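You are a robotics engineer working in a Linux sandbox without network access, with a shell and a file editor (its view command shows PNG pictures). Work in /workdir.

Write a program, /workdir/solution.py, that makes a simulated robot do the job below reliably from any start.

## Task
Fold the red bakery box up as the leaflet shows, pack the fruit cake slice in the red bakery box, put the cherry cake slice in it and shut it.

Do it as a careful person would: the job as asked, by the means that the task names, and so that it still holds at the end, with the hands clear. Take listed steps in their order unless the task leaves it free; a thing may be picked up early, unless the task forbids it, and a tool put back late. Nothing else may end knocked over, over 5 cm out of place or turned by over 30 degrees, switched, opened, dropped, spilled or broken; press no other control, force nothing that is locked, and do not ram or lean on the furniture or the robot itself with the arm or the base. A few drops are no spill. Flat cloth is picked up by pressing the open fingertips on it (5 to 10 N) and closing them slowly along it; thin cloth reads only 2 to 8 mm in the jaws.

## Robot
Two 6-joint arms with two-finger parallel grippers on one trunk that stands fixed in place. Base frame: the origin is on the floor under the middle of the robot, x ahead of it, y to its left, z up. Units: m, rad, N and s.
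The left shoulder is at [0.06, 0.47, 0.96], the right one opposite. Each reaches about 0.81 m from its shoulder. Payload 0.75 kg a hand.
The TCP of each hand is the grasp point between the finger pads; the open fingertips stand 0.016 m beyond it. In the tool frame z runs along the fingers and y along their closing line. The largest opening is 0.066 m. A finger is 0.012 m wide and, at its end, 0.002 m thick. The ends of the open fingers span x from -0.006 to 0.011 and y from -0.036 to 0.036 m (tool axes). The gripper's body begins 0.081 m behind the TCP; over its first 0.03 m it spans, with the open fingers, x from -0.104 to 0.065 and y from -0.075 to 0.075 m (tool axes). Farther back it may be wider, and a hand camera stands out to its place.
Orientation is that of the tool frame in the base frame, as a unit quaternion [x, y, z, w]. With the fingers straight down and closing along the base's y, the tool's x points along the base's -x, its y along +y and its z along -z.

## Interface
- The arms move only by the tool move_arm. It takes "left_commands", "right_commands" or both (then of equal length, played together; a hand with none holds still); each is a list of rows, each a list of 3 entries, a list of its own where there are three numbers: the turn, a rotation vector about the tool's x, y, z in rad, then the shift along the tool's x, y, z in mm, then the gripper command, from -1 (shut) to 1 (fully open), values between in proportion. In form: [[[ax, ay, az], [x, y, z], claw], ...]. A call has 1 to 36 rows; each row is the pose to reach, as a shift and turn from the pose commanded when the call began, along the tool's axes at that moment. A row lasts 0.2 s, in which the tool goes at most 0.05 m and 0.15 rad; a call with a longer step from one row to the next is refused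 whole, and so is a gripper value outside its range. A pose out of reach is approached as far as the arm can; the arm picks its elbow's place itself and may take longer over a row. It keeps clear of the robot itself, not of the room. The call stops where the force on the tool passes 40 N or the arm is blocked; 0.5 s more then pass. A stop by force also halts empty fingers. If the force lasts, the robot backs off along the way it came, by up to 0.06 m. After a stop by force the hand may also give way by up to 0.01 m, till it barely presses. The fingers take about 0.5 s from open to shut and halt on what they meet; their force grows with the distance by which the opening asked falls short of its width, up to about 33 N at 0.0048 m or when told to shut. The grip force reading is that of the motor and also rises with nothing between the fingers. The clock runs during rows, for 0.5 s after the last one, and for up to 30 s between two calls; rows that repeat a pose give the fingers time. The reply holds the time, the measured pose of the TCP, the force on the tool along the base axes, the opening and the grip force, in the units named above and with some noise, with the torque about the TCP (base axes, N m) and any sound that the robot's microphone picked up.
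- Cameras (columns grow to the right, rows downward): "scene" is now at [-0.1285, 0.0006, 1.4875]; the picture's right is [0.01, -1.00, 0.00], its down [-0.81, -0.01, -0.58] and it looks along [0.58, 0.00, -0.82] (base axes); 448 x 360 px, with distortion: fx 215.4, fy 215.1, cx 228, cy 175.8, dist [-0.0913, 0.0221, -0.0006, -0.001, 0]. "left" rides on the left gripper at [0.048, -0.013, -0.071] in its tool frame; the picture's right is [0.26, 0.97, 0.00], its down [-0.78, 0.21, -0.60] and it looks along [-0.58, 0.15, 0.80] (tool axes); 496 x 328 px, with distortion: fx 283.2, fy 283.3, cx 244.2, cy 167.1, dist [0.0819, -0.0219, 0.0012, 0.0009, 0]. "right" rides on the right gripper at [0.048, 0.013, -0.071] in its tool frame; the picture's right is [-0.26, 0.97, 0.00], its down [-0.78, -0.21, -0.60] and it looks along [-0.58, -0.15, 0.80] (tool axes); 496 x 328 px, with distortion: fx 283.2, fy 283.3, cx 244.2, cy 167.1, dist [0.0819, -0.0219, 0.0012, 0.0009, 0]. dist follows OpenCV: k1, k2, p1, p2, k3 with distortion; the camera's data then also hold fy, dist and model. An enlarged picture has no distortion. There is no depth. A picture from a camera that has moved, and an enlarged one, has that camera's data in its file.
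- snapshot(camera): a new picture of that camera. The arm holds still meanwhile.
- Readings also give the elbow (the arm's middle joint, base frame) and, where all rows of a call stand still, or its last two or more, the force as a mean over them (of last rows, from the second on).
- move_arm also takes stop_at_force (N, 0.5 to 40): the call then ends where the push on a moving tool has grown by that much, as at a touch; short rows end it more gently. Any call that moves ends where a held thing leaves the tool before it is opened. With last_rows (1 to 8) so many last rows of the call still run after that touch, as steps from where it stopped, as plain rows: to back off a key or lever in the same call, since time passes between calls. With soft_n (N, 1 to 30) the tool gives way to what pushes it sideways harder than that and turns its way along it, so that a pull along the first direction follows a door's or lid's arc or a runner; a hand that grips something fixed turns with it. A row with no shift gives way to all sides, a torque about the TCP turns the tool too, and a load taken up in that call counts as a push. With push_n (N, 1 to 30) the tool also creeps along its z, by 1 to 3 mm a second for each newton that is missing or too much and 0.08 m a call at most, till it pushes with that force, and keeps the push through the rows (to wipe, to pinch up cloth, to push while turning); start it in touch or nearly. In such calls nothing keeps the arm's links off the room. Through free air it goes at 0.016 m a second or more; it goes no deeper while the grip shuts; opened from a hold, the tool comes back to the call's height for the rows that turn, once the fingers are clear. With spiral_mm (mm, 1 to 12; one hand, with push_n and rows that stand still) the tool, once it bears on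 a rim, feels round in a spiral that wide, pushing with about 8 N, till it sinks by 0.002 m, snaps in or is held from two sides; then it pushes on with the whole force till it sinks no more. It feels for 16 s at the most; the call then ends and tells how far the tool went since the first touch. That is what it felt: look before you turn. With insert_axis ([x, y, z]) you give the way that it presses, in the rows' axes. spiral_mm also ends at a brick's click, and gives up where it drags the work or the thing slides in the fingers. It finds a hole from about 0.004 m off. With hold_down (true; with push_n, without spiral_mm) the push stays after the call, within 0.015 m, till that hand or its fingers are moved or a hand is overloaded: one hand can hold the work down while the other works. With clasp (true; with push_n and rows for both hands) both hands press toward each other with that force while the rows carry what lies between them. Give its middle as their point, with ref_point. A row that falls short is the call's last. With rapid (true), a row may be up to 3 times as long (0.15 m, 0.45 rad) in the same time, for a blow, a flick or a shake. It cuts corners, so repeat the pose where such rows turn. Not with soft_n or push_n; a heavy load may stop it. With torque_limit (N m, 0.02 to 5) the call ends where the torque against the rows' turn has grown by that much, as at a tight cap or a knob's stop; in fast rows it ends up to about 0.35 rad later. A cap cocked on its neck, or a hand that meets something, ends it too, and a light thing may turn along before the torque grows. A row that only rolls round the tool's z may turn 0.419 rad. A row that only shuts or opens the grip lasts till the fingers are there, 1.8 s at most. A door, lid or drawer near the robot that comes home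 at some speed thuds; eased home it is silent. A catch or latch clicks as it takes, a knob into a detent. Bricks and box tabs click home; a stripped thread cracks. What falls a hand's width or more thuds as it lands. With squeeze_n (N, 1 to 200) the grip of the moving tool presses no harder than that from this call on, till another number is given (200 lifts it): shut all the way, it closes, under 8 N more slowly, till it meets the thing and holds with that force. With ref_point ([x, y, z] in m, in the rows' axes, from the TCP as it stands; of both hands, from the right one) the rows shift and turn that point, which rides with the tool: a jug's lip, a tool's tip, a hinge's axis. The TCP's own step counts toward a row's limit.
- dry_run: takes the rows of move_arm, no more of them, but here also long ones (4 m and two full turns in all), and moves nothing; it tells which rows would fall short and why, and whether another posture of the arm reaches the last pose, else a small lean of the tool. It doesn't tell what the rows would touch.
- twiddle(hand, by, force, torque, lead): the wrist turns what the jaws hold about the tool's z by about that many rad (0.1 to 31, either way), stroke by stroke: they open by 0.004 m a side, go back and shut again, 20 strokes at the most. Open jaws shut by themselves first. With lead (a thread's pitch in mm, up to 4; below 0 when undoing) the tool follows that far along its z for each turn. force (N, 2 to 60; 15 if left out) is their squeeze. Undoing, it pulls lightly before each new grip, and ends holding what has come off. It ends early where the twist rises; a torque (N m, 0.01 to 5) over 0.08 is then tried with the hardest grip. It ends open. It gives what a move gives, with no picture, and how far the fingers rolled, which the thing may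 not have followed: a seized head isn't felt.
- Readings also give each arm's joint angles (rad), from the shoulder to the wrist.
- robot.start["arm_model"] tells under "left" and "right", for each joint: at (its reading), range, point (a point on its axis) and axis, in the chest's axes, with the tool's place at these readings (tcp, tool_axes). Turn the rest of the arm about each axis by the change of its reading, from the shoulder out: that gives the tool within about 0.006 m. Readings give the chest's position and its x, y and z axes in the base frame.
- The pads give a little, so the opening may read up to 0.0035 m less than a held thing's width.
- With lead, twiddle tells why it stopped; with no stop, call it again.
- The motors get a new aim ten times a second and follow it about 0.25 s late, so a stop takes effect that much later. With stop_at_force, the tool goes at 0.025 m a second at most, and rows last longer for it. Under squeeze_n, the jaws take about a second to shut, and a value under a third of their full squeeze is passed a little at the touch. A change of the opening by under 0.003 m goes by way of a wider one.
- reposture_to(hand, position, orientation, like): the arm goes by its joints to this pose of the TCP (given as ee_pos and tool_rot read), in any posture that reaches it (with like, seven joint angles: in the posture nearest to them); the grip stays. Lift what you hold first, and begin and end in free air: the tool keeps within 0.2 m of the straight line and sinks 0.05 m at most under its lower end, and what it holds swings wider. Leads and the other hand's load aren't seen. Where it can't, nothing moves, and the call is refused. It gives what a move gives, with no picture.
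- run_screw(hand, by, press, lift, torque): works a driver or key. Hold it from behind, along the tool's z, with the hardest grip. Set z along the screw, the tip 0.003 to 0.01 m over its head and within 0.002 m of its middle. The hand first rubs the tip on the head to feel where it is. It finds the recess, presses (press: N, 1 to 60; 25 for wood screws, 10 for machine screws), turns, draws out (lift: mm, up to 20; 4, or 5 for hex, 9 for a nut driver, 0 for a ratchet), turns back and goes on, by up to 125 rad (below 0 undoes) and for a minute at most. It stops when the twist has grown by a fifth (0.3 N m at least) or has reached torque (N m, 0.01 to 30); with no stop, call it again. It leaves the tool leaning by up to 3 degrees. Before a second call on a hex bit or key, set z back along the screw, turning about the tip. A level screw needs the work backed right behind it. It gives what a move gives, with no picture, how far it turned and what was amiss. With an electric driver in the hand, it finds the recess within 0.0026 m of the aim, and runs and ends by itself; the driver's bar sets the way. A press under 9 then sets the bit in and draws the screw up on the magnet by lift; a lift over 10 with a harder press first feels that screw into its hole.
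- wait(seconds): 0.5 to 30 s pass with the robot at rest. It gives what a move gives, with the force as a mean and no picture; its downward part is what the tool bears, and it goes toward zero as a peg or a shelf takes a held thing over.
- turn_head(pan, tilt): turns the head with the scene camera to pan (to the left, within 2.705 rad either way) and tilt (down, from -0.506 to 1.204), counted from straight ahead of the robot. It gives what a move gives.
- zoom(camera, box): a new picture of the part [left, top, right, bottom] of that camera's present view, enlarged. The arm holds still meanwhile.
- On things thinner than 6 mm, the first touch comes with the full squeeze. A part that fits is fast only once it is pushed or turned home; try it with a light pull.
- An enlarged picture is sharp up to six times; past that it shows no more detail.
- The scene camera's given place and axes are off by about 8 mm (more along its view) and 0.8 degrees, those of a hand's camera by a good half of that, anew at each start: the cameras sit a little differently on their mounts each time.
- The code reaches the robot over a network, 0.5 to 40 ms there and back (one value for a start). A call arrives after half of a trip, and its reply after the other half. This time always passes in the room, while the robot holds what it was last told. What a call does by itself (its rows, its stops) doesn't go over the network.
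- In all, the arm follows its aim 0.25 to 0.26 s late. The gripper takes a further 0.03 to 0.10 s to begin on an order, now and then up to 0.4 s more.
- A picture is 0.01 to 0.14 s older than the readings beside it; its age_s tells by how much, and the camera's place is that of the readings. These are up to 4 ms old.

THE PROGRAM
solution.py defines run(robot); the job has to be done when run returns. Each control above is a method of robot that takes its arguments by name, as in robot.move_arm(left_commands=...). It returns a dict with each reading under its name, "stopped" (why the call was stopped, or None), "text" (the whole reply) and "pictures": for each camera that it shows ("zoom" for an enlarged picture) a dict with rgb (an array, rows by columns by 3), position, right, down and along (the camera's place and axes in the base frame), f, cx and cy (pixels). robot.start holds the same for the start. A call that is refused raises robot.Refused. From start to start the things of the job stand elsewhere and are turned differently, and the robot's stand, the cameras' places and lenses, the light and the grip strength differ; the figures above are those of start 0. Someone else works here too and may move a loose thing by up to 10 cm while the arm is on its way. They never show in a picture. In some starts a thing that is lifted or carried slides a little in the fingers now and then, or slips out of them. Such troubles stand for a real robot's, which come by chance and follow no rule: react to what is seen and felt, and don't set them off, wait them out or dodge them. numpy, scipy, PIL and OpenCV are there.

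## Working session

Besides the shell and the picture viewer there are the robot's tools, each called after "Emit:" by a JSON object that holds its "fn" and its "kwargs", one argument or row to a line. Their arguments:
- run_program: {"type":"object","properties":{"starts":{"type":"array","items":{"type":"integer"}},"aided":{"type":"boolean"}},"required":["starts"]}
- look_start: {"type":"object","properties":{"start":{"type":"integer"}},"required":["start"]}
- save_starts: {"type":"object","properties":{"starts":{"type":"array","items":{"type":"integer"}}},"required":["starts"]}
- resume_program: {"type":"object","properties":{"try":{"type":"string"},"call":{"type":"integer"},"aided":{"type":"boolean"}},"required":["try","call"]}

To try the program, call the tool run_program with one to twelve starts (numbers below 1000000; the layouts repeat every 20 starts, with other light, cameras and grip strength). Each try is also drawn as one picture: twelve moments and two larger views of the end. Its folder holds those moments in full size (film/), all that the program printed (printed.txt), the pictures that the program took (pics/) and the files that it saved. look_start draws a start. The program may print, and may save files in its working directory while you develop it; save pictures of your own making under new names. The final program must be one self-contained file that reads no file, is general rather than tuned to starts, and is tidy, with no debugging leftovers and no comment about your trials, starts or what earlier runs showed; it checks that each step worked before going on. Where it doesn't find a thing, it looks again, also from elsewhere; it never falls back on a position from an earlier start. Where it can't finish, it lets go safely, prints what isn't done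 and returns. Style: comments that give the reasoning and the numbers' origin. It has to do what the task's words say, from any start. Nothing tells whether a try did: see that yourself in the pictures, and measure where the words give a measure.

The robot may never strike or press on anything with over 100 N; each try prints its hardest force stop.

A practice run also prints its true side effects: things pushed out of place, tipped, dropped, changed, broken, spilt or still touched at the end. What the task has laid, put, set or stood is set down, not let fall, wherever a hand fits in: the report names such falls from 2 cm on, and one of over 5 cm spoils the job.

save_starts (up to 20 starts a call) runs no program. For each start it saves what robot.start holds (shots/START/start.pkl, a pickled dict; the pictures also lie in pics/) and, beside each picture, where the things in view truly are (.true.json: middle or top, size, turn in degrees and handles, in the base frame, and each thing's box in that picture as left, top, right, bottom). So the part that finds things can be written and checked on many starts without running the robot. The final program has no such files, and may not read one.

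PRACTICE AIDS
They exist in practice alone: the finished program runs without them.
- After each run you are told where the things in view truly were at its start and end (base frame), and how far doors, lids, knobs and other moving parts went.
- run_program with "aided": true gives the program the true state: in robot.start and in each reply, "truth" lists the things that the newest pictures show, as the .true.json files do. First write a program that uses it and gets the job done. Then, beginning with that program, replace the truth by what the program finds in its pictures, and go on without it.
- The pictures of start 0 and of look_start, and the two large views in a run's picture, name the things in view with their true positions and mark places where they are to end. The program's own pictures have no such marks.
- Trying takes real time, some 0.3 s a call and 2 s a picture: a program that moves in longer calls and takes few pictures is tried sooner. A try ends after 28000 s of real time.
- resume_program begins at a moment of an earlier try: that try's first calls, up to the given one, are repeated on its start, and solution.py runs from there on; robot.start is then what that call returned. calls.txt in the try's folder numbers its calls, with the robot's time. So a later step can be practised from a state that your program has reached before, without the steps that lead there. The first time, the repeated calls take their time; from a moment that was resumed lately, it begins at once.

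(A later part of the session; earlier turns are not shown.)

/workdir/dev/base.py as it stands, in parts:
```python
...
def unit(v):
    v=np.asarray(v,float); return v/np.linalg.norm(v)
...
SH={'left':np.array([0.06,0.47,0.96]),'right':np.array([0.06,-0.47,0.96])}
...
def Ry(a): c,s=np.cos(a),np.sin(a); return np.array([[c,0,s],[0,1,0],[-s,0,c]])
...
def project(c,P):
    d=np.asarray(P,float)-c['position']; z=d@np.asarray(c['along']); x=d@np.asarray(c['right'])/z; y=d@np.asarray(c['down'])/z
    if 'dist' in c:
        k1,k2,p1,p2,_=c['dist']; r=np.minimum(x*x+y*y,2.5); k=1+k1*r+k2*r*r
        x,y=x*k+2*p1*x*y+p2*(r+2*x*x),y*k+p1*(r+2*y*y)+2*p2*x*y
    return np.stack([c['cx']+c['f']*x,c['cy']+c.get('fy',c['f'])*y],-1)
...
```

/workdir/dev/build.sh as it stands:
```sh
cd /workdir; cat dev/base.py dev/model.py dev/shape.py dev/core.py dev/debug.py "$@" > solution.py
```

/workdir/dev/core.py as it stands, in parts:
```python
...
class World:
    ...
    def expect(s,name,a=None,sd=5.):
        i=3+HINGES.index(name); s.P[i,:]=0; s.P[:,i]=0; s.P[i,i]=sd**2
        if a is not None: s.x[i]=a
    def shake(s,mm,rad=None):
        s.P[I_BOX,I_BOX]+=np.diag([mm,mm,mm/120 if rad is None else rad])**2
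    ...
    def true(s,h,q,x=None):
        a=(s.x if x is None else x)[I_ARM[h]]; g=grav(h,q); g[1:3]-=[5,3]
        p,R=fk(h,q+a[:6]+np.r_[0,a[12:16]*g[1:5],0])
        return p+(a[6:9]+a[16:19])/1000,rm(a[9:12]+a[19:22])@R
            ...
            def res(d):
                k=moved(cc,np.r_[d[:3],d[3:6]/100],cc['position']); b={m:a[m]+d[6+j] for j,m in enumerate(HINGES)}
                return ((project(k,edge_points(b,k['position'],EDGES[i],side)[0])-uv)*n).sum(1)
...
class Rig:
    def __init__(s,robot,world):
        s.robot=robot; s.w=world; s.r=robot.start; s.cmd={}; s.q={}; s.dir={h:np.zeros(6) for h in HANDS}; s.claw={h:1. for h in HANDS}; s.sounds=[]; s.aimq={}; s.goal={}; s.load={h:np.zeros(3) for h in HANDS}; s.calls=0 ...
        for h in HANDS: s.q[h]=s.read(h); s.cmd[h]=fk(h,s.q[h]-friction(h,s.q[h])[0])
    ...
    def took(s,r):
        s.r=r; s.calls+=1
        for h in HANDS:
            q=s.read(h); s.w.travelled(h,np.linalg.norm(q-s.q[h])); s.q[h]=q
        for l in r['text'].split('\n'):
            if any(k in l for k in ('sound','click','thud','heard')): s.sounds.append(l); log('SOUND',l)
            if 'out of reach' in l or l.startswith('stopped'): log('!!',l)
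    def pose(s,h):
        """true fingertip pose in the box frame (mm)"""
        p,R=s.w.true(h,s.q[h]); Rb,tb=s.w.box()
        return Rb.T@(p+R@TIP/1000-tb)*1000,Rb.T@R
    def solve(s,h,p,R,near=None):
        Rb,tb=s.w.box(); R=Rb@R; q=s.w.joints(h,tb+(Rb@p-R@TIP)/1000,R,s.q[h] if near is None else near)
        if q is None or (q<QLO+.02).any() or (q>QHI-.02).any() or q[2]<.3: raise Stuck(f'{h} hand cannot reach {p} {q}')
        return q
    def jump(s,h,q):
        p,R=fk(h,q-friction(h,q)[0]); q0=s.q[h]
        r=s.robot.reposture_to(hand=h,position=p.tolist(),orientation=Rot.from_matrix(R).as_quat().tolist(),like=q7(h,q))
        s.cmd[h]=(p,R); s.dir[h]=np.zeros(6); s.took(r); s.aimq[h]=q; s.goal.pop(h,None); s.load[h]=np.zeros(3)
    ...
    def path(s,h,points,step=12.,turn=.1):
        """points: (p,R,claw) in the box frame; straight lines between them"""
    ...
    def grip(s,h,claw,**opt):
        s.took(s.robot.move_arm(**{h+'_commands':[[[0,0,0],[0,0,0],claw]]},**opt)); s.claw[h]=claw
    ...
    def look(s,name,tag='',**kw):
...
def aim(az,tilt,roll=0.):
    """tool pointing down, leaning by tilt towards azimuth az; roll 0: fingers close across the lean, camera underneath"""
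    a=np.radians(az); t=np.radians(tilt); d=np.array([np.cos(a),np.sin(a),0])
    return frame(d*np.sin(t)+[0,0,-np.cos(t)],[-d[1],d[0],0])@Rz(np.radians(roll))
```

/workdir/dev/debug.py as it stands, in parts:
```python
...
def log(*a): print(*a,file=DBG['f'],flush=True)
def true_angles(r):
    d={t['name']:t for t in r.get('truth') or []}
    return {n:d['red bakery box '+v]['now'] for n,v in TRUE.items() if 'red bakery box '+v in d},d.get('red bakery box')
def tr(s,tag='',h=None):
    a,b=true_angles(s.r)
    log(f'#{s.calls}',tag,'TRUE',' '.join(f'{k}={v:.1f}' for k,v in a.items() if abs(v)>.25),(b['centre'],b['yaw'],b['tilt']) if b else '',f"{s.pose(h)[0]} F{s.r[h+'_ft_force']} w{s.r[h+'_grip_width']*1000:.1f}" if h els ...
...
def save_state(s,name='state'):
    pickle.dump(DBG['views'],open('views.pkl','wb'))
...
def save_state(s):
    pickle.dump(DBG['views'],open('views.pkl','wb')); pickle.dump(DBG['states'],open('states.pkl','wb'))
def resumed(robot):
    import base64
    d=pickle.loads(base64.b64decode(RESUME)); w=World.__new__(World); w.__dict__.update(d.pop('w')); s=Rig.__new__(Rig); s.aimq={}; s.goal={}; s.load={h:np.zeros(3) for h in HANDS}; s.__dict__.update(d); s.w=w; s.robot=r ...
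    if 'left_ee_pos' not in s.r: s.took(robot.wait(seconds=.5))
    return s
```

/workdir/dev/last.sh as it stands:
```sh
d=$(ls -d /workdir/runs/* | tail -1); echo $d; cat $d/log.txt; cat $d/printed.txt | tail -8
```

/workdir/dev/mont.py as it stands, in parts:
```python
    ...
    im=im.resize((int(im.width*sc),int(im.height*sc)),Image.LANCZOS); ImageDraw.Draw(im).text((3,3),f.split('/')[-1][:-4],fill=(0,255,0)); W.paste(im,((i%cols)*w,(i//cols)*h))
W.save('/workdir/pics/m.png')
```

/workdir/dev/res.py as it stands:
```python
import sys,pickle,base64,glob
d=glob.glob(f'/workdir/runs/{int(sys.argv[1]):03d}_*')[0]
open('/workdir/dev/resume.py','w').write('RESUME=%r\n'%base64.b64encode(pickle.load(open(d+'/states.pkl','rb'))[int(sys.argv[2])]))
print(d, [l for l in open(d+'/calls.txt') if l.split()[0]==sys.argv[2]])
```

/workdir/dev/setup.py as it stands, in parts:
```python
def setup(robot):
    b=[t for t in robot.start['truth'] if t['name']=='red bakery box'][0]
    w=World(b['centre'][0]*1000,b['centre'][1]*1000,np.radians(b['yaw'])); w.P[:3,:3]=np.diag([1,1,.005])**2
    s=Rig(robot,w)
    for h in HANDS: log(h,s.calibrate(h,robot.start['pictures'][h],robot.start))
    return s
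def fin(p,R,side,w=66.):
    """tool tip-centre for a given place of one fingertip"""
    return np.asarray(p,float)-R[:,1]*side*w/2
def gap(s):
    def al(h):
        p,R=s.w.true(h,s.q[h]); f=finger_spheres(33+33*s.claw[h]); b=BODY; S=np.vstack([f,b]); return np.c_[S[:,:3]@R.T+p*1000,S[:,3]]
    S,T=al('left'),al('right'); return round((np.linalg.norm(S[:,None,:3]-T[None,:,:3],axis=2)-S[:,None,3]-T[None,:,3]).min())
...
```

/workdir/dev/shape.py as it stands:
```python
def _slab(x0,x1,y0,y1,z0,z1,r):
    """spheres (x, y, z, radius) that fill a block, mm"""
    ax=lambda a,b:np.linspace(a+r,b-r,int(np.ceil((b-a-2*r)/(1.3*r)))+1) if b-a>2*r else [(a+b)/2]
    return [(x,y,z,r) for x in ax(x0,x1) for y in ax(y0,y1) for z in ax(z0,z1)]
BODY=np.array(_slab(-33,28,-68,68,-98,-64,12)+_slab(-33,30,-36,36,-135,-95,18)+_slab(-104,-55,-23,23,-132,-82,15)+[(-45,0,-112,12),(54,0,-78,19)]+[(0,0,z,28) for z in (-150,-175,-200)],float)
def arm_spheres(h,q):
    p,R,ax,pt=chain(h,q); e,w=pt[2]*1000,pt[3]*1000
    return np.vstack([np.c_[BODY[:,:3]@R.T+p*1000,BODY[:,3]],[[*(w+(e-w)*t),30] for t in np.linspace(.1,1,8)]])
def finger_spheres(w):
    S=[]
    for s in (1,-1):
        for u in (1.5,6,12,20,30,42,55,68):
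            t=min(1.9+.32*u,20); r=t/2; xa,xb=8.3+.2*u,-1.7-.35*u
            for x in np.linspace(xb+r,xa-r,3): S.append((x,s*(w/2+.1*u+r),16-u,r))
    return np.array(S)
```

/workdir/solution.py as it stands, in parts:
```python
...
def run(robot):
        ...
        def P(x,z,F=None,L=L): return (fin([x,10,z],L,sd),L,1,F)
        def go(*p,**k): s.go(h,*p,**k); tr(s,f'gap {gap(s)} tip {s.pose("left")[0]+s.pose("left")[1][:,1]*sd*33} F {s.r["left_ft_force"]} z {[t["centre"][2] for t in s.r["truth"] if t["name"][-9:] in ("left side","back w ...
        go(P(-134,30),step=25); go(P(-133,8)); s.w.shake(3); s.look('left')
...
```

Emit:
{"fn": "resume_program", "kwargs": {
  "try": "013_start4",
  "call": 9,
  "aided": true
}}

```text
start 4: the program ran to its end; ended at 27 s after 17 calls; force stops 0; side effects: sb box is still touched; picture: runs/023_start4/film.png
truly, at the start (base frame, m): red bakery box middle [0.422, -0.005, 0.741], turned -5.0 degrees; fruit cake slice middle [0.386, -0.314, 0.76], turned -114.0 degrees; red bakery box inside top [0.422, -0.003, 0.743], turned -5.0 degrees; cherry cake slice middle [0.466, -0.356, 0.76], turned -121.0 degrees; serving board middle [0.426, -0.335, 0.745], turned -117.0 degrees; red bakery box left back ear middle [0.329, 0.103, 0.741], turned to 0.0 degrees (shut 90.0, open 0.0); red bakery box left side middle [0.32, 0.004, 0.741], turned to -0.0 degrees (shut 90.0, open 0.0); red bakery box inner wall middle [0.408, -0.161, 0.741], turned to 0.0 degrees (shut 90.0, open 0.0); red bakery box back wall middle [0.431, 0.094, 0.741], turned to -0.0 degrees (shut 90.0, open 0.0); red bakery box wall top middle [0.411, -0.133, 0.741], turned to -0.0 degrees (shut 90.0, open 0.0); red bakery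 box left lid wing middle [0.349, 0.2, 0.741], turned to 0.0 degrees (shut 90.0, open 0.0); red bakery box left front ear middle [0.312, -0.096, 0.741], turned to -0.0 degrees (shut 90.0, open 0.0); red bakery box front wall middle [0.413, -0.104, 0.741], turned to -0.0 degrees (shut 90.0, open 0.0); red bakery box lid middle [0.439, 0.189, 0.741], turned to 0.0 degrees (shut 90.0, open 0.0); red bakery box right front ear middle [0.515, -0.114, 0.741], turned to -0.0 degrees (shut 90.0, open 0.0); red bakery box right back ear middle [0.533, 0.085, 0.741], turned to 0.0 degrees (shut 90.0, open 0.0)
truly, at the end (base frame, m): red bakery box middle [0.424, -0.007, 0.741], turned -8.0 degrees; fruit cake slice middle [0.386, -0.314, 0.76], turned -114.0 degrees; red bakery box inside top [0.425, -0.005, 0.743], turned -8.0 degrees; cherry cake slice middle [0.466, -0.356, 0.76], turned -121.0 degrees; red bakery box left side middle [0.323, 0.007, 0.746], turned to 9.3 degrees (shut 90.0, open 0.0); red bakery box right side middle [0.525, -0.021, 0.742], turned to 0.2 degrees (shut 90.0, open 0.0); red bakery box front wall middle [0.41, -0.106, 0.741], turned to 0.0 degrees (shut 90.0, open 0.0); red bakery box right front ear middle [0.511, -0.12, 0.742], turned to 0.1 degrees (shut 90.0, open 0.0); red bakery box wall top middle [0.406, -0.135, 0.742], turned to -0.0 degrees (shut 90.0, open 0.0); red bakery box left back ear middle [0.338, 0.105, 0.746], turned to 0.0 degrees (shut 90.0, open 0.0); red bakery box left front ear middle [0.31, -0.092, 0.746], turned to 0.1 degrees (shut 90.0, open 0.0); red bakery box inner wall middle [0.402, -0.163, 0.742], turned to -0.0 degrees (shut 90.0, open 0.0); red bakery box back wall middle [0.438, 0.092, 0.741], turned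 to 0.0 degrees (shut 90.0, open 0.0); red bakery box left lid wing middle [0.361, 0.201, 0.742], turned to 0.0 degrees (shut 90.0, open 0.0); red bakery box lid middle [0.451, 0.185, 0.742], turned to -0.0 degrees (shut 90.0, open 0.0); red bakery box right lid wing middle [0.542, 0.176, 0.742], turned to 0.0 degrees (shut 90.0, open 0.0)
truly, parts that move: red bakery box left back ear turns from 90 (shut) to 0 (open) degrees: 0 at the start, 0 to 0.1 on the way, 0 at the end; red bakery box left side turns from 90 (shut) to 0 (open) degrees: -0 at the start, -0 to 29.9 on the way, 9.3 at the end; red bakery box inner wall turns from 90 (shut) to 0 (open) degrees: 0 at the start, 0 to 0 on the way, -0 at the end; red bakery box back wall turns from 90 (shut) to 0 (open) degrees: -0 at the start, -0 to -0 on the way, 0 at the end; red bakery box wall top turns from 90 (shut) to 0 (open) degrees: -0 at the start, -0 to -0 on the way, -0 at the end; red bakery box left lid wing turns from 90 (shut) to 0 (open) degrees: 0 at the start, 0 to 0 on the way, 0 at the end; red bakery box left front ear turns from 90 (shut) to 0 (open) degrees: -0 at the start, -0 to 0.1 on the way, 0.1 at the end; red bakery box front wall turns from 90 (shut) to 0 (open) degrees: -0 at the start, -0 to 0.1 on the way, 0 at the end
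```

```bash
sh /workdir/dev/last.sh
```

```text
/workdir/runs/023_start4
#10 hold TRUE  ([0.42, -0.006, 0.741], -5.0, 0) [ 40.3 -30.7   7.3] F[14.5, 10.3, 16.2] w0.3
#11 gap 55 tip [-134.4   10.6   29.8] F [-8.3, 15.9, 3.7] z [0.742, 0.741] TRUE  ([0.42, -0.006, 0.741], -5.0, 0) 
#12 gap 49 tip [-134.5    9.8    9.6] F [-8.3, 14.1, 4.6] z [0.742, 0.741] TRUE  ([0.42, -0.006, 0.741], -5.0, 0) 
#13 v1 left  (103, 103, 1.4) box [419.4  -7. ] -4.7  ([0.42, -0.006, 0.741], -5.0, 0)
#14 gap 45 tip [-127.9   10.7    1.6] F [-13.0, 17.2, 6.6] z [0.741, 0.741] TRUE  ([0.42, -0.006, 0.741], -5.0, 0) 
#15 gap 45 tip [-127.1   11.4    1.8] F [-14.9, 9.6, -1.5] z [0.742, 0.741] TRUE  ([0.42, -0.006, 0.741], -5.0, 0) 
#16 gap 45 tip [-126.2   12.2    3.8] F [-8.1, -3.5, -10.0] z [0.742, 0.741] TRUE sideL=2.2 ([0.42, -0.006, 0.741], -5.0, 0) 
#17 gap 45 tip [-126.5   11.5    2.5] F [-4.6, -1.2, 5.7] z [0.742, 0.741] TRUE sideL=1.2 ([0.42, -0.007, 0.741], -5.0, 0) 
#18 gap 48 tip [-131.3   11.5    3.5] F [10.3, -19.9, -6.7] z [0.742, 0.741] TRUE  ([0.42, -0.007, 0.741], -5.0, 0) 
#19 v2 left  (96, 101, 1.5) box [419.5  -9.1] -4.9  ([0.42, -0.007, 0.741], -5.0, 0)
#20 gap 44 tip [-128.4   10.8    1.1] F [-12.9, 17.7, 6.6] z [0.742, 0.741] TRUE  ([0.42, -0.007, 0.741], -5.0, 0) 
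#21 gap 44 tip [-125.5   12.6    1.3] F [-17.8, 12.4, -3.2] z [0.742, 0.741] TRUE  ([0.421, -0.007, 0.741], -6.0, 0) 
#22 gap 41 tip [-115.7   17.2   26.7] F [-18.4, 10.1, -3.5] z [0.754, 0.741] TRUE sideL=29.9 ([0.424, -0.007, 0.741], -8.0, 0) 
#23 gap 19 tip [-94.1  14.9  42. ] F [-9.0, 14.9, -0.1] z [0.746, 0.741] TRUE sideL=9.3 ([0.424, -0.007, 0.741], -8.0, 0) 
#24 gap 34 tip [-111.3   10.6   44.7] F [11.9, -20.9, -4.2] z [0.746, 0.741] TRUE sideL=9.3 ([0.424, -0.007, 0.741], -8.0, 0) 
#25 gap 48 tip [-124.9    9.7   40.7] F [11.0, -19.9, -4.7] z [0.746, 0.741] TRUE sideL=9.3 ([0.424, -0.007, 0.741], -8.0, 0) 
#26 gap 57 tip [-134.2   10.4   30. ] F [11.4, -19.3, -5.3] z [0.746, 0.741] TRUE sideL=9.3 ([0.424, -0.007, 0.741], -8.0, 0) 
```

```bash
cd /workdir; python dev/res.py 23 26; cat >> dev/setup.py <<'E'
def sync(s):
    a,b=true_angles(s.r)
    for n,v in a.items(): s.w.expect(n,v,1.)
E
cat > dev/e1.py <<'E'
def run(robot):
    s=resumed(robot); h='left'
    try:
        def edge(a,r=51.3,n=0): a=np.radians(a); return np.array([-76.5-r*np.cos(a)-n*np.sin(a),1.5+r*np.sin(a)-n*np.cos(a)])
        L=aim(0,25,90); sd=-np.sign(L[0,1])
        def P(x,z,F=None,L=L): return (fin([x,10,z],L,sd),L,1,F)
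        def go(*p,**k): s.go(h,*p,**k); tr(s,f'gap {gap(s)} tip {s.pose("left")[0]+s.pose("left")[1][:,1]*sd*33} F {s.r["left_ft_force"]}')
        s.w.x[2]-=.04; s.w.x[0]+=3; sync(s); s.w.shake(3); s.look('left')
        go(P(-135,20)); go(P(-133,4),P(-124,4),step=4)
        last=20
        for top in (45,70,95,115,135):
            go(*[P(*edge(a,43,3)) for a in np.linspace(last,top,4)],step=6)
            last=top-32; go(*[P(*edge(a,43,3)) for a in np.linspace(top,last,3)],step=6)
        s.took(robot.wait(seconds=20)); tr(s,'waited'); sync(s); s.w.shake(3); s.look('left'); s.look('scene')
    finally: save_state(s)
E
sh dev/build.sh dev/setup.py dev/resume.py dev/e1.py
```

```text
/workdir/runs/023_start4 ['26 27.0 s move_arm\n']
```

Emit:
{"fn": "resume_program", "kwargs": {
  "try": "023_start4",
  "call": 26,
  "aided": true
}}

```text
start 4: the program ran to its end; ended at 71 s after 16 calls; force stops 0; side effects: sb box is still touched; sb box left side is still touched; picture: runs/024_start4/film.png
truly, at the start (base frame, m): red bakery box middle [0.422, -0.005, 0.741], turned -5.0 degrees; fruit cake slice middle [0.386, -0.314, 0.76], turned -114.0 degrees; red bakery box inside top [0.422, -0.003, 0.743], turned -5.0 degrees; cherry cake slice middle [0.466, -0.356, 0.76], turned -121.0 degrees; serving board middle [0.426, -0.335, 0.745], turned -117.0 degrees; red bakery box left back ear middle [0.329, 0.103, 0.741], turned to 0.0 degrees (shut 90.0, open 0.0); red bakery box left side middle [0.32, 0.004, 0.741], turned to -0.0 degrees (shut 90.0, open 0.0); red bakery box inner wall middle [0.408, -0.161, 0.741], turned to 0.0 degrees (shut 90.0, open 0.0); red bakery box back wall middle [0.431, 0.094, 0.741], turned to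 -0.0 degrees (shut 90.0, open 0.0); red bakery box wall top middle [0.411, -0.133, 0.741], turned to -0.0 degrees (shut 90.0, open 0.0); red bakery box left lid wing middle [0.349, 0.2, 0.741], turned to 0.0 degrees (shut 90.0, open 0.0); red bakery box left front ear middle [0.312, -0.096, 0.741], turned to -0.0 degrees (shut 90.0, open 0.0); red bakery box front wall middle [0.413, -0.104, 0.741], turned to -0.0 degrees (shut 90.0, open 0.0); red bakery box lid middle [0.439, 0.189, 0.741], turned to 0.0 degrees (shut 90.0, open 0.0); red bakery box right front ear middle [0.515, -0.114, 0.741], turned to -0.0 degrees (shut 90.0, open 0.0); red bakery box right back ear middle [0.533, 0.085, 0.741], turned to 0.0 degrees (shut 90.0, open 0.0)
truly, at the end (base frame, m): red bakery box middle [0.423, -0.007, 0.741], turned -8.0 degrees; fruit cake slice middle [0.386, -0.314, 0.76], turned -114.0 degrees; red bakery box inside top [0.423, -0.006, 0.743], turned -8.0 degrees; cherry cake slice middle [0.466, -0.356, 0.76], turned -121.0 degrees; red bakery box left side middle [0.351, 0.003, 0.767], turned to 99.5 degrees (shut 90.0, open 0.0); red bakery box right side middle [0.524, -0.022, 0.742], turned to 0.1 degrees (shut 90.0, open 0.0); red bakery box front wall middle [0.409, -0.106, 0.742], turned to 0.0 degrees (shut 90.0, open 0.0); red bakery box right front ear middle [0.51, -0.121, 0.742], turned to 0.0 degrees (shut 90.0, open 0.0); red bakery box wall top middle [0.404, -0.135, 0.742], turned to -0.0 degrees (shut 90.0, open 0.0); red bakery box left back ear middle [0.365, 0.101, 0.767], turned to 0.0 degrees (shut 90.0, open 0.0); red bakery box left front ear middle [0.337, -0.096, 0.767], turned to 0.0 degrees (shut 90.0, open 0.0); red bakery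 box back wall middle [0.437, 0.091, 0.741], turned to 0.0 degrees (shut 90.0, open 0.0); red bakery box inner wall middle [0.4, -0.163, 0.742], turned to -0.0 degrees (shut 90.0, open 0.0); red bakery box right back ear middle [0.538, 0.076, 0.742], turned to 0.0 degrees (shut 90.0, open 0.0); red bakery box lid middle [0.451, 0.185, 0.742], turned to -0.0 degrees (shut 90.0, open 0.0); red bakery box left lid wing middle [0.361, 0.201, 0.742], turned to 0.0 degrees (shut 90.0, open 0.0)
truly, parts that move: red bakery box left back ear turns from 90 (shut) to 0 (open) degrees: 0 at the start, 0 to 0 on the way, 0 at the end; red bakery box left side turns from 90 (shut) to 0 (open) degrees: -0 at the start, -0 to 130.3 on the way, 99.5 at the end; red bakery box inner wall turns from 90 (shut) to 0 (open) degrees: 0 at the start, 0 to 0 on the way, -0 at the end; red bakery box back wall turns from 90 (shut) to 0 (open) degrees: -0 at the start, -0 to -0 on the way, 0 at the end; red bakery box wall top turns from 90 (shut) to 0 (open) degrees: -0 at the start, -0 to -0 on the way, -0 at the end; red bakery box left lid wing turns from 90 (shut) to 0 (open) degrees: 0 at the start, 0 to 0 on the way, 0 at the end; red bakery box left front ear turns from 90 (shut) to 0 (open) degrees: -0 at the start, -0 to -0 on the way, 0 at the end; red bakery box front wall turns from 90 (shut) to 0 (open) degrees: -0 at the start, -0 to -0 on the way, 0 at the end
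```

```bash
sh /workdir/dev/last.sh
```

```text
/workdir/runs/024_start4
#27 v1 left  (117, 117, 0.8) box [423.6  -8.1] -7.6 sideL=10/10 ([0.424, -0.007, 0.741], -8.0, 0)
#28 gap 80 tip [-135.4    8.7   20.2] F [6.6, -18.6, -6.9] TRUE sideL=10.1 ([0.424, -0.007, 0.741], -8.0, 0) 
#29 gap 74 tip [-125.    10.7    3.3] F [-8.5, 16.1, 5.4] TRUE sideL=10.1 ([0.424, -0.007, 0.741], -8.0, 0) 
#30 gap 67 tip [-116.9    9.7   22.8] F [-4.7, 3.4, -12.2] TRUE sideL=33.7 ([0.424, -0.007, 0.741], -8.0, 0) 
#31 gap 70 tip [-122.1    8.2    8.2] F [0.5, -5.0, 4.7] TRUE sideL=18.1 ([0.424, -0.007, 0.741], -8.0, 0) 
#32 gap 57 tip [-100.5    9.6   34.2] F [-8.4, 13.6, -3.7] TRUE sideL=57.8 ([0.424, -0.007, 0.741], -8.0, 0) 
#33 gap 66 tip [-113.7   10.3   21.3] F [1.1, -4.4, 2.0] TRUE sideL=36.6 ([0.424, -0.007, 0.741], -8.0, 0) 
#34 gap 38 tip [-81.9  10.7  41.1] F [-11.7, 20.5, 0.7] TRUE sideL=85.5 ([0.423, -0.007, 0.741], -8.0, 0) 
#35 gap 58 tip [-100.8   10.5   36.9] F [8.5, -19.1, -7.0] TRUE sideL=59.0 ([0.423, -0.007, 0.741], -8.0, 0) 
#36 gap 23 tip [-66.3   7.6  40.9] F [-12.6, 18.2, 3.8] TRUE sideL=108.6 ([0.423, -0.007, 0.741], -8.0, 0) 
#37 gap 42 tip [-86.    8.8  42.7] F [8.5, -20.0, -5.7] TRUE sideL=80.0 ([0.423, -0.007, 0.741], -8.0, 0) 
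#38 gap 9 tip [-52.7   6.7  34.1] F [-12.7, 18.3, 4.3] TRUE sideL=130.3 ([0.423, -0.007, 0.741], -8.0, 0) 
#39 gap 28 tip [-71.2   9.6  43.2] F [9.3, -19.9, -5.5] TRUE sideL=101.2 ([0.423, -0.007, 0.741], -8.0, 0) 
#40 waited TRUE sideL=99.5 ([0.423, -0.007, 0.741], -8.0, 0) 
#41 v2 left  (174, 181, 0.7) box [422.7  -7.7] -7.6 sideL=100/100 ([0.423, -0.007, 0.741], -8.0, 0)
#42 v3 scene  (259, 260, 1.1) box [422.2  -7. ] -8.1 sideL=100/100 ([0.423, -0.007, 0.741], -8.0, 0)
```

```bash
cd /workdir; cat > /tmp/top.py <<'E'
import sys; sys.path.insert(0,'/workdir/dev')
from base import *
from PIL import Image, ImageDraw
ims=[]
for n in range(20):
    st=pickle.load(open(f'shots/{n}/start.pkl','rb')); c=st['pictures']['scene']
    T={t['name']:t for t in json.load(open(f'shots/{n}/pics/000_scene.true.json'))['things']}
    X,Y=np.meshgrid(np.arange(.85,0,-.0025),np.arange(.55,-.5,-.0025),indexing='ij'); u=project(c,np.stack([X,Y,X*0+.74],-1)).astype(np.float32)
    im=cv2.remap(c['rgb'],u[...,0],u[...,1],cv2.INTER_LINEAR); im=np.clip(im*(110/np.percentile(im,85)),0,255).astype(np.uint8)
    px=lambda x,y:(int((.55-y)/.0025),int((.85-x)/.0025))
    for h in SH: cv2.circle(im,px(*SH[h][:2]),240,(0,255,0),1)
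    cv2.putText(im,str(n),(5,20),0,.7,(255,255,0),2); ims.append(im)
    print(n,[(T[k]['centre'][:2],T[k]['yaw']) for k in ('red bakery box','serving board') if k in T])
Image.fromarray(np.vstack([np.hstack(ims[i*4:i*4+4]) for i in range(5)])).save('pics/m.png')
E
python /tmp/top.py
```

```text
0 [([0.351, 0.151], 32.0)]
1 [([0.359, 0.229], 59.0)]
2 [([0.352, 0.206], 58.0), ([0.505, -0.006], -47.0)]
3 [([0.408, 0.216], 56.0)]
4 [([0.422, -0.005], -5.0), ([0.426, -0.335], -117.0)]
5 [([0.349, 0.092], 44.0), ([0.562, -0.051], -41.0)]
6 [([0.375, 0.222], 29.0)]
7 [([0.406, 0.188], 68.0)]
8 [([0.335, 0.139], 45.0), ([0.575, -0.06], -62.0)]
9 [([0.418, 0.147], 13.0), ([0.571, -0.083], -63.0)]
10 [([0.508, -0.03], 3.0), ([0.399, -0.323], -93.0)]
11 [([0.326, 0.133], 55.0), ([0.525, -0.058], -51.0)]
12 [([0.441, 0.203], 39.0)]
13 [([0.422, 0.218], 63.0)]
14 [([0.427, 0.15], 67.0), ([0.568, -0.088], -41.0)]
15 [([0.395, 0.181], 17.0), ([0.525, -0.119], -55.0)]
16 [([0.475, 0.191], 64.0)]
17 [([0.473, -0.006], 9.0), ([0.4, -0.323], -97.0)]
18 [([0.366, 0.154], 19.0), ([0.526, -0.056], -47.0)]
19 [([0.437, 0.033], -15.0), ([0.481, -0.321], -83.0)]
```

View /workdir/pics/m.png

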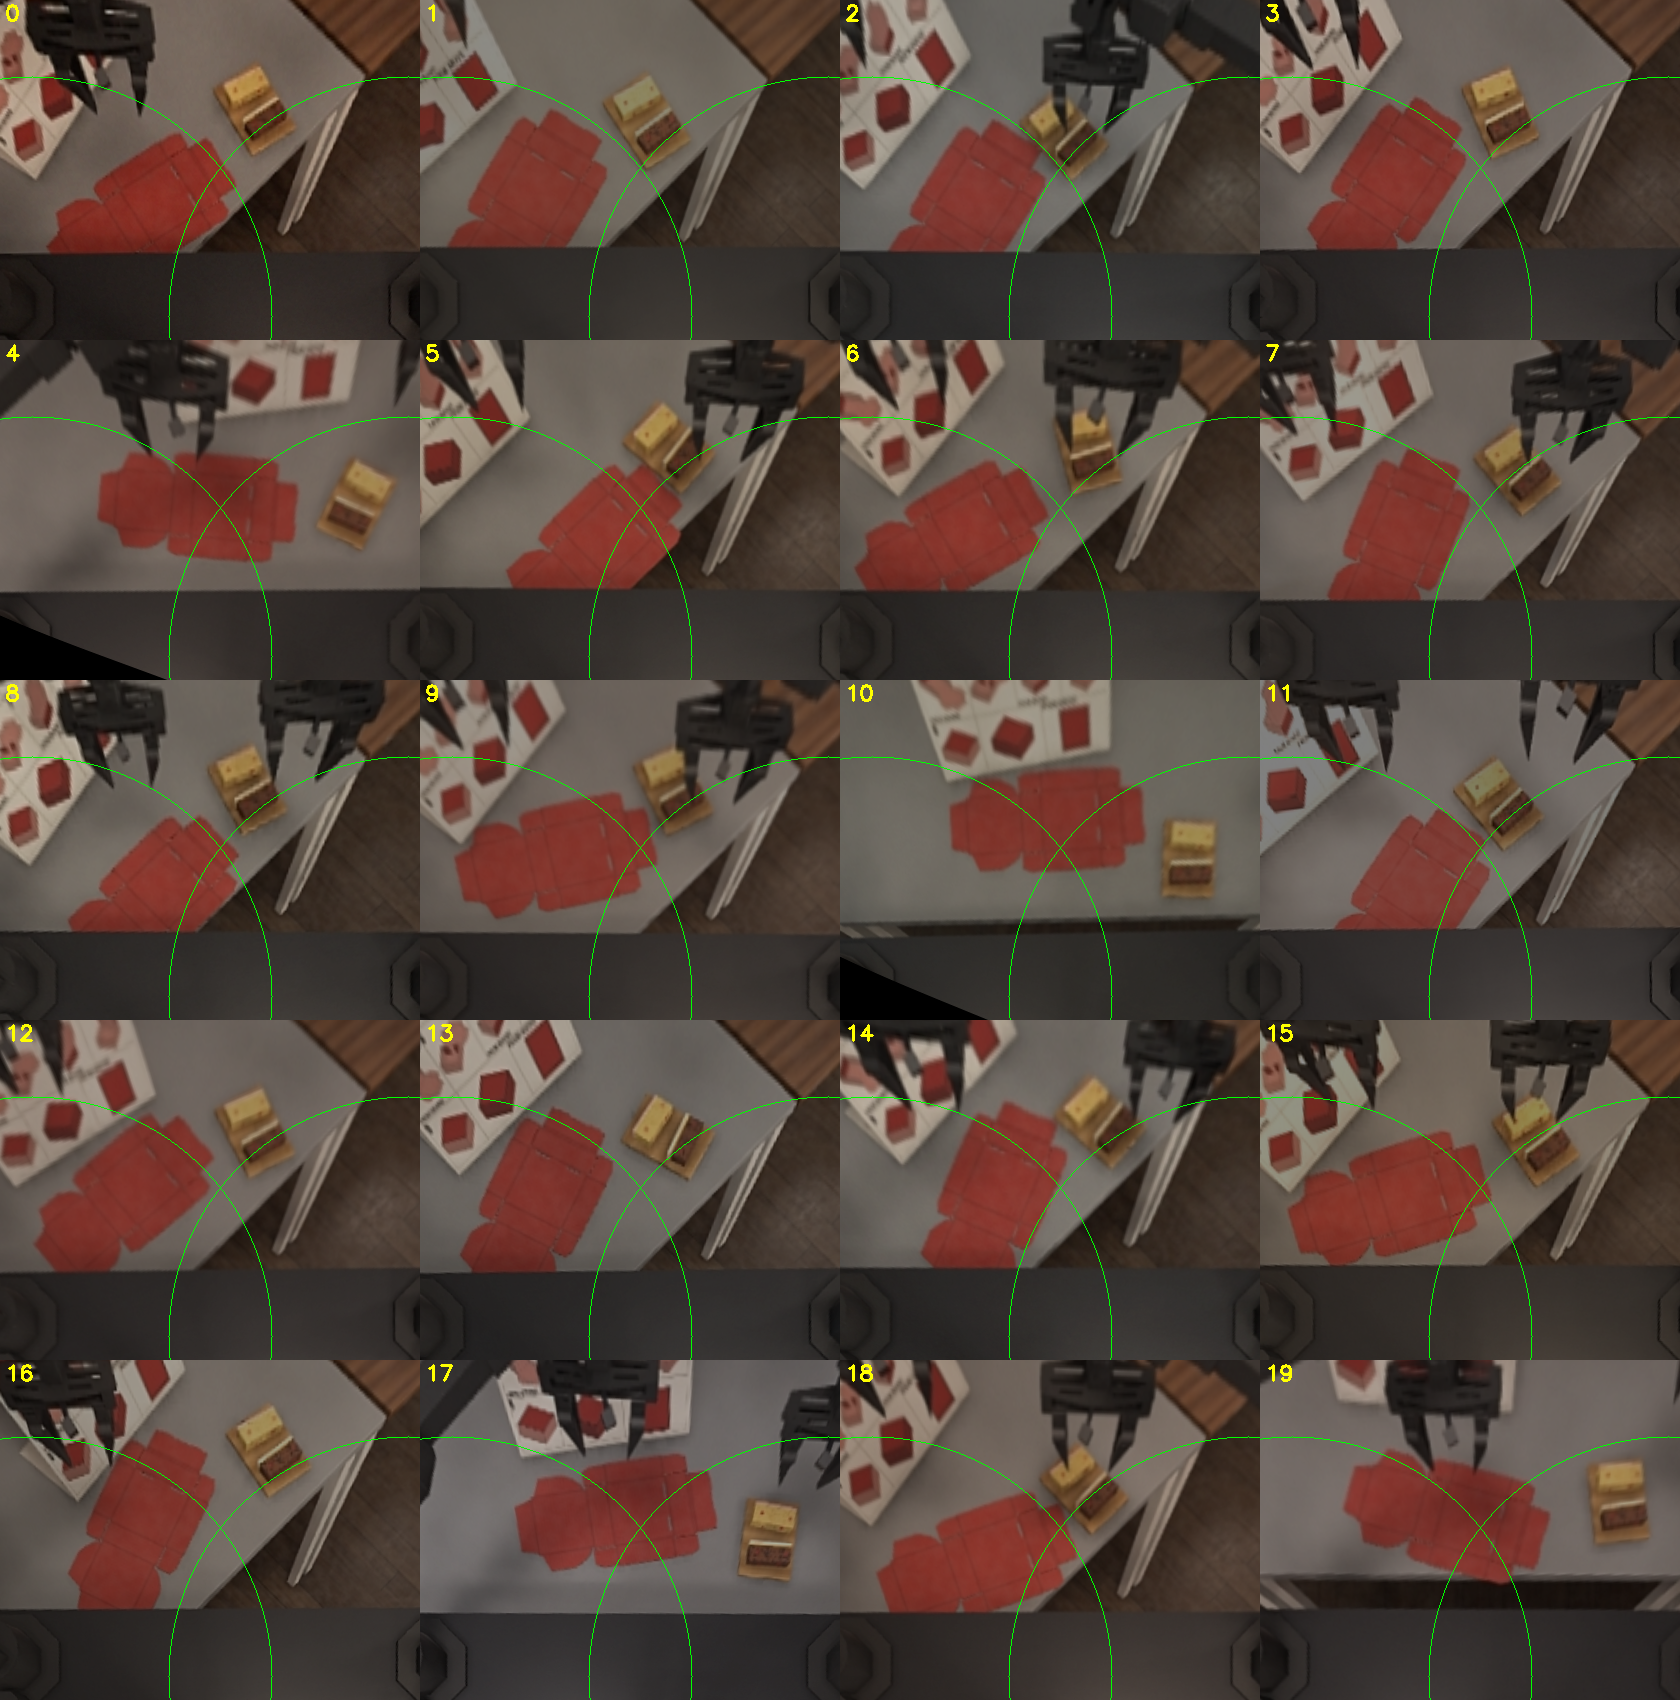

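```bash
cd /workdir; cat > /tmp/sl.py <<'E'
import sys; sys.path.insert(0,'/workdir/dev')
from base import *
import glob
for n in range(20):
    T={}
    for f in glob.glob(f'shots/{n}/pics/*.true.json'):
        for t in json.load(open(f))['things']: T[t['name']]=t
    out=f'{n:2d}'
    for k in ('fruit cake slice','cherry cake slice'):
        if k not in T: out+=' none'; continue
        c=np.array(T[k]['centre']); a=np.radians(T[k]['yaw']); u=np.array([np.cos(a),np.sin(a),0]); v=np.array([-u[1],u[0],0])
        out+=f' | {c[0]:.3f} {c[1]:.3f} {T[k]["yaw"]:4.0f}'
        for h in ('right','left'):
            d=c-SH[h]; uu=u*np.sign(u@d); vv=v*np.sign(v@d); res=[]
            for cross in (0,10,20):
                best=None
                for lean in range(0,61,2):
                    z=unit(np.array([0,0,-1.])+uu*np.tan(np.radians(lean))); z=z*np.cos(np.radians(cross))+vv*np.sin(np.radians(cross))
                    tip=c-uu*.015; tip[2]=.757
                    if np.linalg.norm(tip-z*.2157-SH[h])<.598: best=lean; break
                res.append(best)
            out+=f' {h[0]} {np.hypot(*d[:2]):.2f} '+'/'.join('--' if r is None else f'{r:2d}' for r in res)
    print(out)
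E
python /tmp/sl.py
```

```text
 0 | 0.536 -0.107  -56 r 0.60  2/ 0/ 0 l 0.75 40/40/42 | 0.613 -0.061  -63 r 0.69 --/--/-- l 0.77 54/48/46
 1 | 0.481 -0.058  -54 r 0.59  0/ 0/ 0 l 0.68 18/18/20 | 0.556 -0.009  -61 r 0.68 --/--/ 6 l 0.69 24/20/18
 2 | 0.472 -0.037  -44 r 0.60  0/ 0/ 0 l 0.65 12/12/12 | 0.538 0.025  -51 r 0.69 --/--/-- l 0.65 12/10/10
 3 | 0.512 -0.055  -64 r 0.61 14/ 0/ 0 l 0.69 24/22/20 | 0.595 -0.020  -71 r 0.70 --/--/26 l 0.73 40/32/28
 4 | 0.386 -0.314 -114 r 0.36  0/ 0/ 0 l 0.85 --/--/-- | 0.466 -0.356 -121 r 0.42  0/ 0/ 0 l 0.92 --/--/--
 5 | 0.532 -0.085  -38 r 0.61 14/ 0/ 0 l 0.73 34/32/32 | 0.591 -0.017  -45 r 0.70 --/--/-- l 0.72 32/32/34
 6 | 0.521 -0.076  -72 r 0.61  4/ 0/ 0 l 0.71 32/28/24 | 0.608 -0.053  -79 r 0.69 --/48/12 l 0.76 --/52/42
 7 | 0.507 -0.116  -47 r 0.57  0/ 0/ 0 l 0.74 36/36/38 | 0.576 -0.059  -54 r 0.66 --/--/ 0 l 0.74 38/36/38
 8 | 0.535 -0.081  -59 r 0.61 --/ 0/ 0 l 0.73 34/32/32 | 0.615 -0.039  -66 r 0.70 --/--/-- l 0.75 50/42/38
 9 | 0.531 -0.103  -60 r 0.60  0/ 0/ 0 l 0.74 38/38/38 | 0.611 -0.062  -67 r 0.69 --/--/20 l 0.77 58/48/44
10 | 0.354 -0.320  -90 r 0.33  0/ 0/ 0 l 0.84 --/--/-- | 0.444 -0.325  -97 r 0.41  0/ 0/ 0 l 0.88 --/--/--
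11 | 0.490 -0.087  -48 r 0.58  0/ 0/ 0 l 0.70 26/26/28 | 0.560 -0.030  -55 r 0.67 --/--/ 0 l 0.71 28/26/26
12 | 0.522 -0.102  -60 r 0.59  0/ 0/ 0 l 0.74 36/36/36 | 0.602 -0.061  -67 r 0.68 --/--/ 8 l 0.76 52/44/42
13 | 0.517 -0.119  -27 r 0.58  0/ 0/ 0 l 0.75 48/40/36 | 0.562 -0.042  -34 r 0.66 --/--/ 0 l 0.72 30/28/28
14 | 0.538 -0.122  -38 r 0.59  0/ 0/ 0 l 0.76 48/44/44 | 0.597 -0.054  -45 r 0.68 --/--/-- l 0.75 40/42/46
15 | 0.488 -0.145  -52 r 0.54  0/ 0/ 0 l 0.75 40/40/44 | 0.562 -0.093  -59 r 0.63 --/ 0/ 0 l 0.75 44/42/42
16 | 0.572 -0.128  -53 r 0.62 --/ 0/ 0 l 0.79 58/58/-- | 0.647 -0.078  -60 r 0.71 --/--/-- l 0.80 --/--/--
17 | 0.355 -0.317  -94 r 0.33  0/ 0/ 0 l 0.84 --/--/-- | 0.444 -0.328 -101 r 0.41  0/ 0/ 0 l 0.89 --/--/--
18 | 0.493 -0.087  -44 r 0.58  0/ 0/ 0 l 0.71 26/26/26 | 0.559 -0.026  -51 r 0.67 --/--/ 0 l 0.70 26/26/26
19 | 0.436 -0.326  -80 r 0.40  0/ 0/ 0 l 0.88 --/--/-- | 0.526 -0.316  -87 r 0.49  0/ 0/ 0 l 0.91 --/--/--
```

```bash
cd /workdir; cat > dev/e1.py <<'E'
def run(robot):
    s=setup(robot); h='left'; t0=time.time()
    try:
        s.jump(h,s.solve(h,np.array([-20,30,150.]),aim(-80,10)))
        s.look(h,reaches=(35,25,15,8,5,3,3)); s.look('scene',reaches=(20,12,8,5,3,3))
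        def tool(t): return Ry(-np.radians(t))@aim(-90,0,0)
        sd=-np.sign(tool(0)[0,1])
        def tips():
            p,R=s.pose(h); w=s.r[h+'_grip_width']*500; return p+R[:,1]*sd*w,p-R[:,1]*sd*w,w
        def T(tag):
            o,i,w=tips(); tr(s,f'{tag} out {o} in {i} w {2*w:.1f} F {s.r[h+"_ft_force"]} T {s.r[h+"_torque"]} gf {s.r[h+"_grip_force"]}')
        s.go(h,([-101.5,0,40],tool(2.6),1),step=30); s.w.shake(1); s.look(h)
        s.go(h,([-101.5,0,10],tool(5)),([-101.5,0,2],tool(5),1,[0,0,-10]),step=8); T('outer'); zo=tips()[0][2]
        s.go(h,([-101.5,0,3],tool(0),1,[0,0,-10]),step=8); T('inner'); zi=tips()[1][2]
        t=np.degrees((zi-zo)/66)-.2; log('balanced',t)
        s.go(h,([-101.5,0,(zi+zo)/2],tool(t),1,[0,0,-20])); T('both')
        s.grip(h,.2,squeeze_n=12); T('shut')
        o,A,w=tips(); A[2]=zi
        for aa in ((3,),(10,20,30),(40,50)):
            s.go(h,*[(A+tool(t-a)[:,1]*sd*w,tool(t-a),None,[0,0,-18]) for a in aa],turn=.12); T(f'roll {aa}')
        s.grip(h,1); T('open')
        p,R=s.pose(h); s.go(h,(p-R[:,2]*20+[0,0,10],R)); T('away')
    finally: save_state(s); log(time.time()-t0)
E
sh dev/build.sh dev/setup.py dev/e1.py
```

```text
(no output)
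```

Emit:
{"fn": "run_program", "kwargs": {
  "starts": [0],
  "aided": true
}}

```text
start 0: the program ran to its end; ended at 19 s after 14 calls; force stops 1, the hardest at 40 N; side effects: none; picture: runs/025_start0/film.png
truly, at the start (base frame, m): red bakery box middle [0.351, 0.151, 0.741], turned 32.0 degrees; fruit cake slice middle [0.536, -0.107, 0.76], turned -56.0 degrees; red bakery box inside top [0.35, 0.153, 0.743], turned 32.0 degrees; cherry cake slice middle [0.613, -0.061, 0.76], turned -63.0 degrees; red bakery box back wall middle [0.298, 0.236, 0.741], turned to -0.0 degrees (shut 90.0, open 0.0); red bakery box left side middle [0.264, 0.097, 0.741], turned to -0.0 degrees (shut 90.0, open 0.0); red bakery box left back ear middle [0.212, 0.182, 0.741], turned to 0.0 degrees (shut 90.0, open 0.0); red bakery box front wall middle [0.404, 0.067, 0.741], turned to -0.0 degrees (shut 90.0, open 0.0); red bakery box right side middle [0.438, 0.205, 0.741], turned to -0.0 degrees (shut 90.0, open 0.0); red bakery box right back ear middle [0.385, 0.29, 0.741], turned to 0.0 degrees (shut 90.0, open 0.0); red bakery box left front ear middle [0.317, 0.013, 0.741], turned to -0.0 degrees (shut 90.0, open 0.0); red bakery box wall top middle [0.419, 0.042, 0.741], turned to -0.0 degrees (shut 90.0, open 0.0); red bakery box lid middle [0.248, 0.316, 0.741], turned to 0.0 degrees (shut 90.0, open 0.0); red bakery box right front ear middle [0.49, 0.12, 0.741], turned to -0.0 degrees (shut 90.0, open 0.0); red bakery box inner wall middle [0.434, 0.018, 0.741], turned to 0.0 degrees (shut 90.0, open 0.0); red bakery box right lid wing middle [0.324, 0.367, 0.741], turned to 0.0 degrees (shut 90.0, open 0.0)
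truly, at the end (base frame, m): red bakery box middle [0.356, 0.157, 0.741], turned 32.0 degrees; fruit cake slice middle [0.536, -0.107, 0.76], turned -56.0 degrees; red bakery box inside top [0.355, 0.159, 0.743], turned 32.0 degrees; cherry cake slice middle [0.613, -0.061, 0.76], turned -63.0 degrees; red bakery box left side middle [0.269, 0.104, 0.742], turned to 0.4 degrees (shut 90.0, open 0.0); red bakery box left front ear middle [0.321, 0.019, 0.742], turned to 0.3 degrees (shut 90.0, open 0.0); red bakery box left back ear middle [0.217, 0.188, 0.742], turned to 0.4 degrees (shut 90.0, open 0.0); red bakery box front wall middle [0.408, 0.072, 0.742], turned to 0.3 degrees (shut 90.0, open 0.0); red bakery box back wall middle [0.303, 0.242, 0.742], turned to 0.0 degrees (shut 90.0, open 0.0); red bakery box wall top middle [0.423, 0.048, 0.742], turned to -0.0 degrees (shut 90.0, open 0.0); red bakery box inner wall middle [0.438, 0.024, 0.742], turned to -0.0 degrees (shut 90.0, open 0.0); red bakery box right side middle [0.443, 0.211, 0.742], turned to 0.0 degrees (shut 90.0, open 0.0); red bakery box right front ear middle [0.495, 0.126, 0.742], turned to 0.1 degrees (shut 90.0, open 0.0); red bakery box right back ear middle [0.39, 0.295, 0.742], turned to 0.1 degrees (shut 90.0, open 0.0); red bakery box lid middle [0.254, 0.323, 0.741], turned to -0.0 degrees (shut 90.0, open 0.0); red bakery box right lid wing middle [0.33, 0.373, 0.741], turned to -0.0 degrees (shut 90.0, open 0.0)
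truly, parts that move: red bakery box back wall turns from 90 (shut) to 0 (open) degrees: -0 at the start, -0 to 0.1 on the way, 0 at the end; red bakery box left side turns from 90 (shut) to 0 (open) degrees: -0 at the start, -0 to 3.7 on the way, 0.4 at the end; red bakery box left back ear turns from 90 (shut) to 0 (open) degrees: 0 at the start, 0 to 0.4 on the way, 0.4 at the end; red bakery box front wall turns from 90 (shut) to 0 (open) degrees: -0 at the start, -0 to 0.4 on the way, 0.3 at the end; red bakery box right side turns from 90 (shut) to 0 (open) degrees: -0 at the start, -0 to -0 on the way, 0 at the end; red bakery box right back ear turns from 90 (shut) to 0 (open) degrees: 0 at the start, 0 to 0.1 on the way, 0.1 at the end; red bakery box left front ear turns from 90 (shut) to 0 (open) degrees: -0 at the start, -0 to 0.3 on the way, 0.3 at the end; red bakery box wall top turns from 90 (shut) to 0 (open) degrees: -0 at the start, -0 to -0 on the way, -0 at the end
```

```bash
sh /workdir/dev/last.sh
```

```text
/workdir/runs/025_start0
left 0.9833333333333333
right 0.65
#2 v1 left  (168, 168, 1.0) box [351. 151.] 32.0  ([0.351, 0.151, 0.741], 32.0, 0)
#3 v2 scene  (332, 332, 1.4) box [351.1 151.1] 32.0  ([0.351, 0.151, 0.741], 32.0, 0)
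#5 v3 left  (142, 142, 0.9) box [350.8 151. ] 32.0  ([0.351, 0.151, 0.741], 32.0, 0)
#6 outer out [-135.1    2.9    1.3] in [-69.5   2.7   6.9] w 65.8 F [-0.4, 3.1, 18.1] T [0.13, 0.63, -0.08] gf 0.2 TRUE  ([0.351, 0.151, 0.741], 32.0, 0) 
#7 inner out [-135.1    2.3    3.4] in [-69.    2.1   4.1] w 66.1 F [6.6, -11.5, -2.8] T [0.44, 0.0, -0.02] gf 0.2 TRUE  ([0.351, 0.151, 0.741], 32.0, 0) 
balanced 2.24753582805996
#8 both out [-134.9    3.4    1.4] in [-69.    2.5   4. ] w 66.0 F [-3.0, 5.8, 13.2] T [-0.14, -0.45, -0.09] gf 0.1 TRUE  ([0.351, 0.152, 0.741], 32.0, 0) 
#9 shut out [-129.     3.9    1.1] in [-70.8   3.2   3.9] w 58.3 F [1.7, 1.0, 16.4] T [0.2, -0.41, -0.12] gf 8.9 TRUE  ([0.349, 0.151, 0.741], 32.0, 0) 
#10 roll (3,) out [-126.2    6.3    4.8] in [-76.1   6.    4.2] w 50.1 F [5.4, -10.1, -2.8] T [-0.06, -0.24, -0.09] gf 3.2 TRUE sideL=3.7 ([0.351, 0.154, 0.741], 32.0, 0) 
#11 roll (10, 20, 30) out [-113.6    9.2   21. ] in [-79.    8.6   3.8] w 38.7 F [-12.0, 9.1, 12.3] T [0.08, -0.26, 0.06] gf 0.1 TRUE  ([0.352, 0.156, 0.741], 31.0, 0) 
#12 roll (40, 50) out [-101.9   10.2   31.7] in [-75.    9.5   4. ] w 38.6 F [-11.3, 5.3, 12.8] T [0.07, -0.12, 0.07] gf 0.1 TRUE  ([0.354, 0.157, 0.741], 32.0, 0) 
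!! stopped in row 1 (left hand): the force on the tool passed its limit at 40 N (the readings are from after the stop); the commanded pose is now the measured one
#13 open out [-115.4    9.4   50.7] in [-72.1   8.5   3.4] w 64.1 F [-2.1, 0.6, 6.0] T [0.25, -0.27, 0.13] gf 0.1 TRUE sideL=0.4 fearL=0.3 bearL=0.4 front=0.4 ([0.355, 0.157, 0.741], 32.0, 0) 
#14 away out [-107.1    4.7   90.9] in [-63.2   2.7  41.6] w 66.0 F [-3.0, 0.6, -8.6] T [0.04, -0.35, 0.05] gf 0.1 TRUE sideL=0.4 fearL=0.3 bearL=0.4 front=0.3 ([0.356, 0.157, 0.741], 32.0, 0) 
21.107901334762573
```

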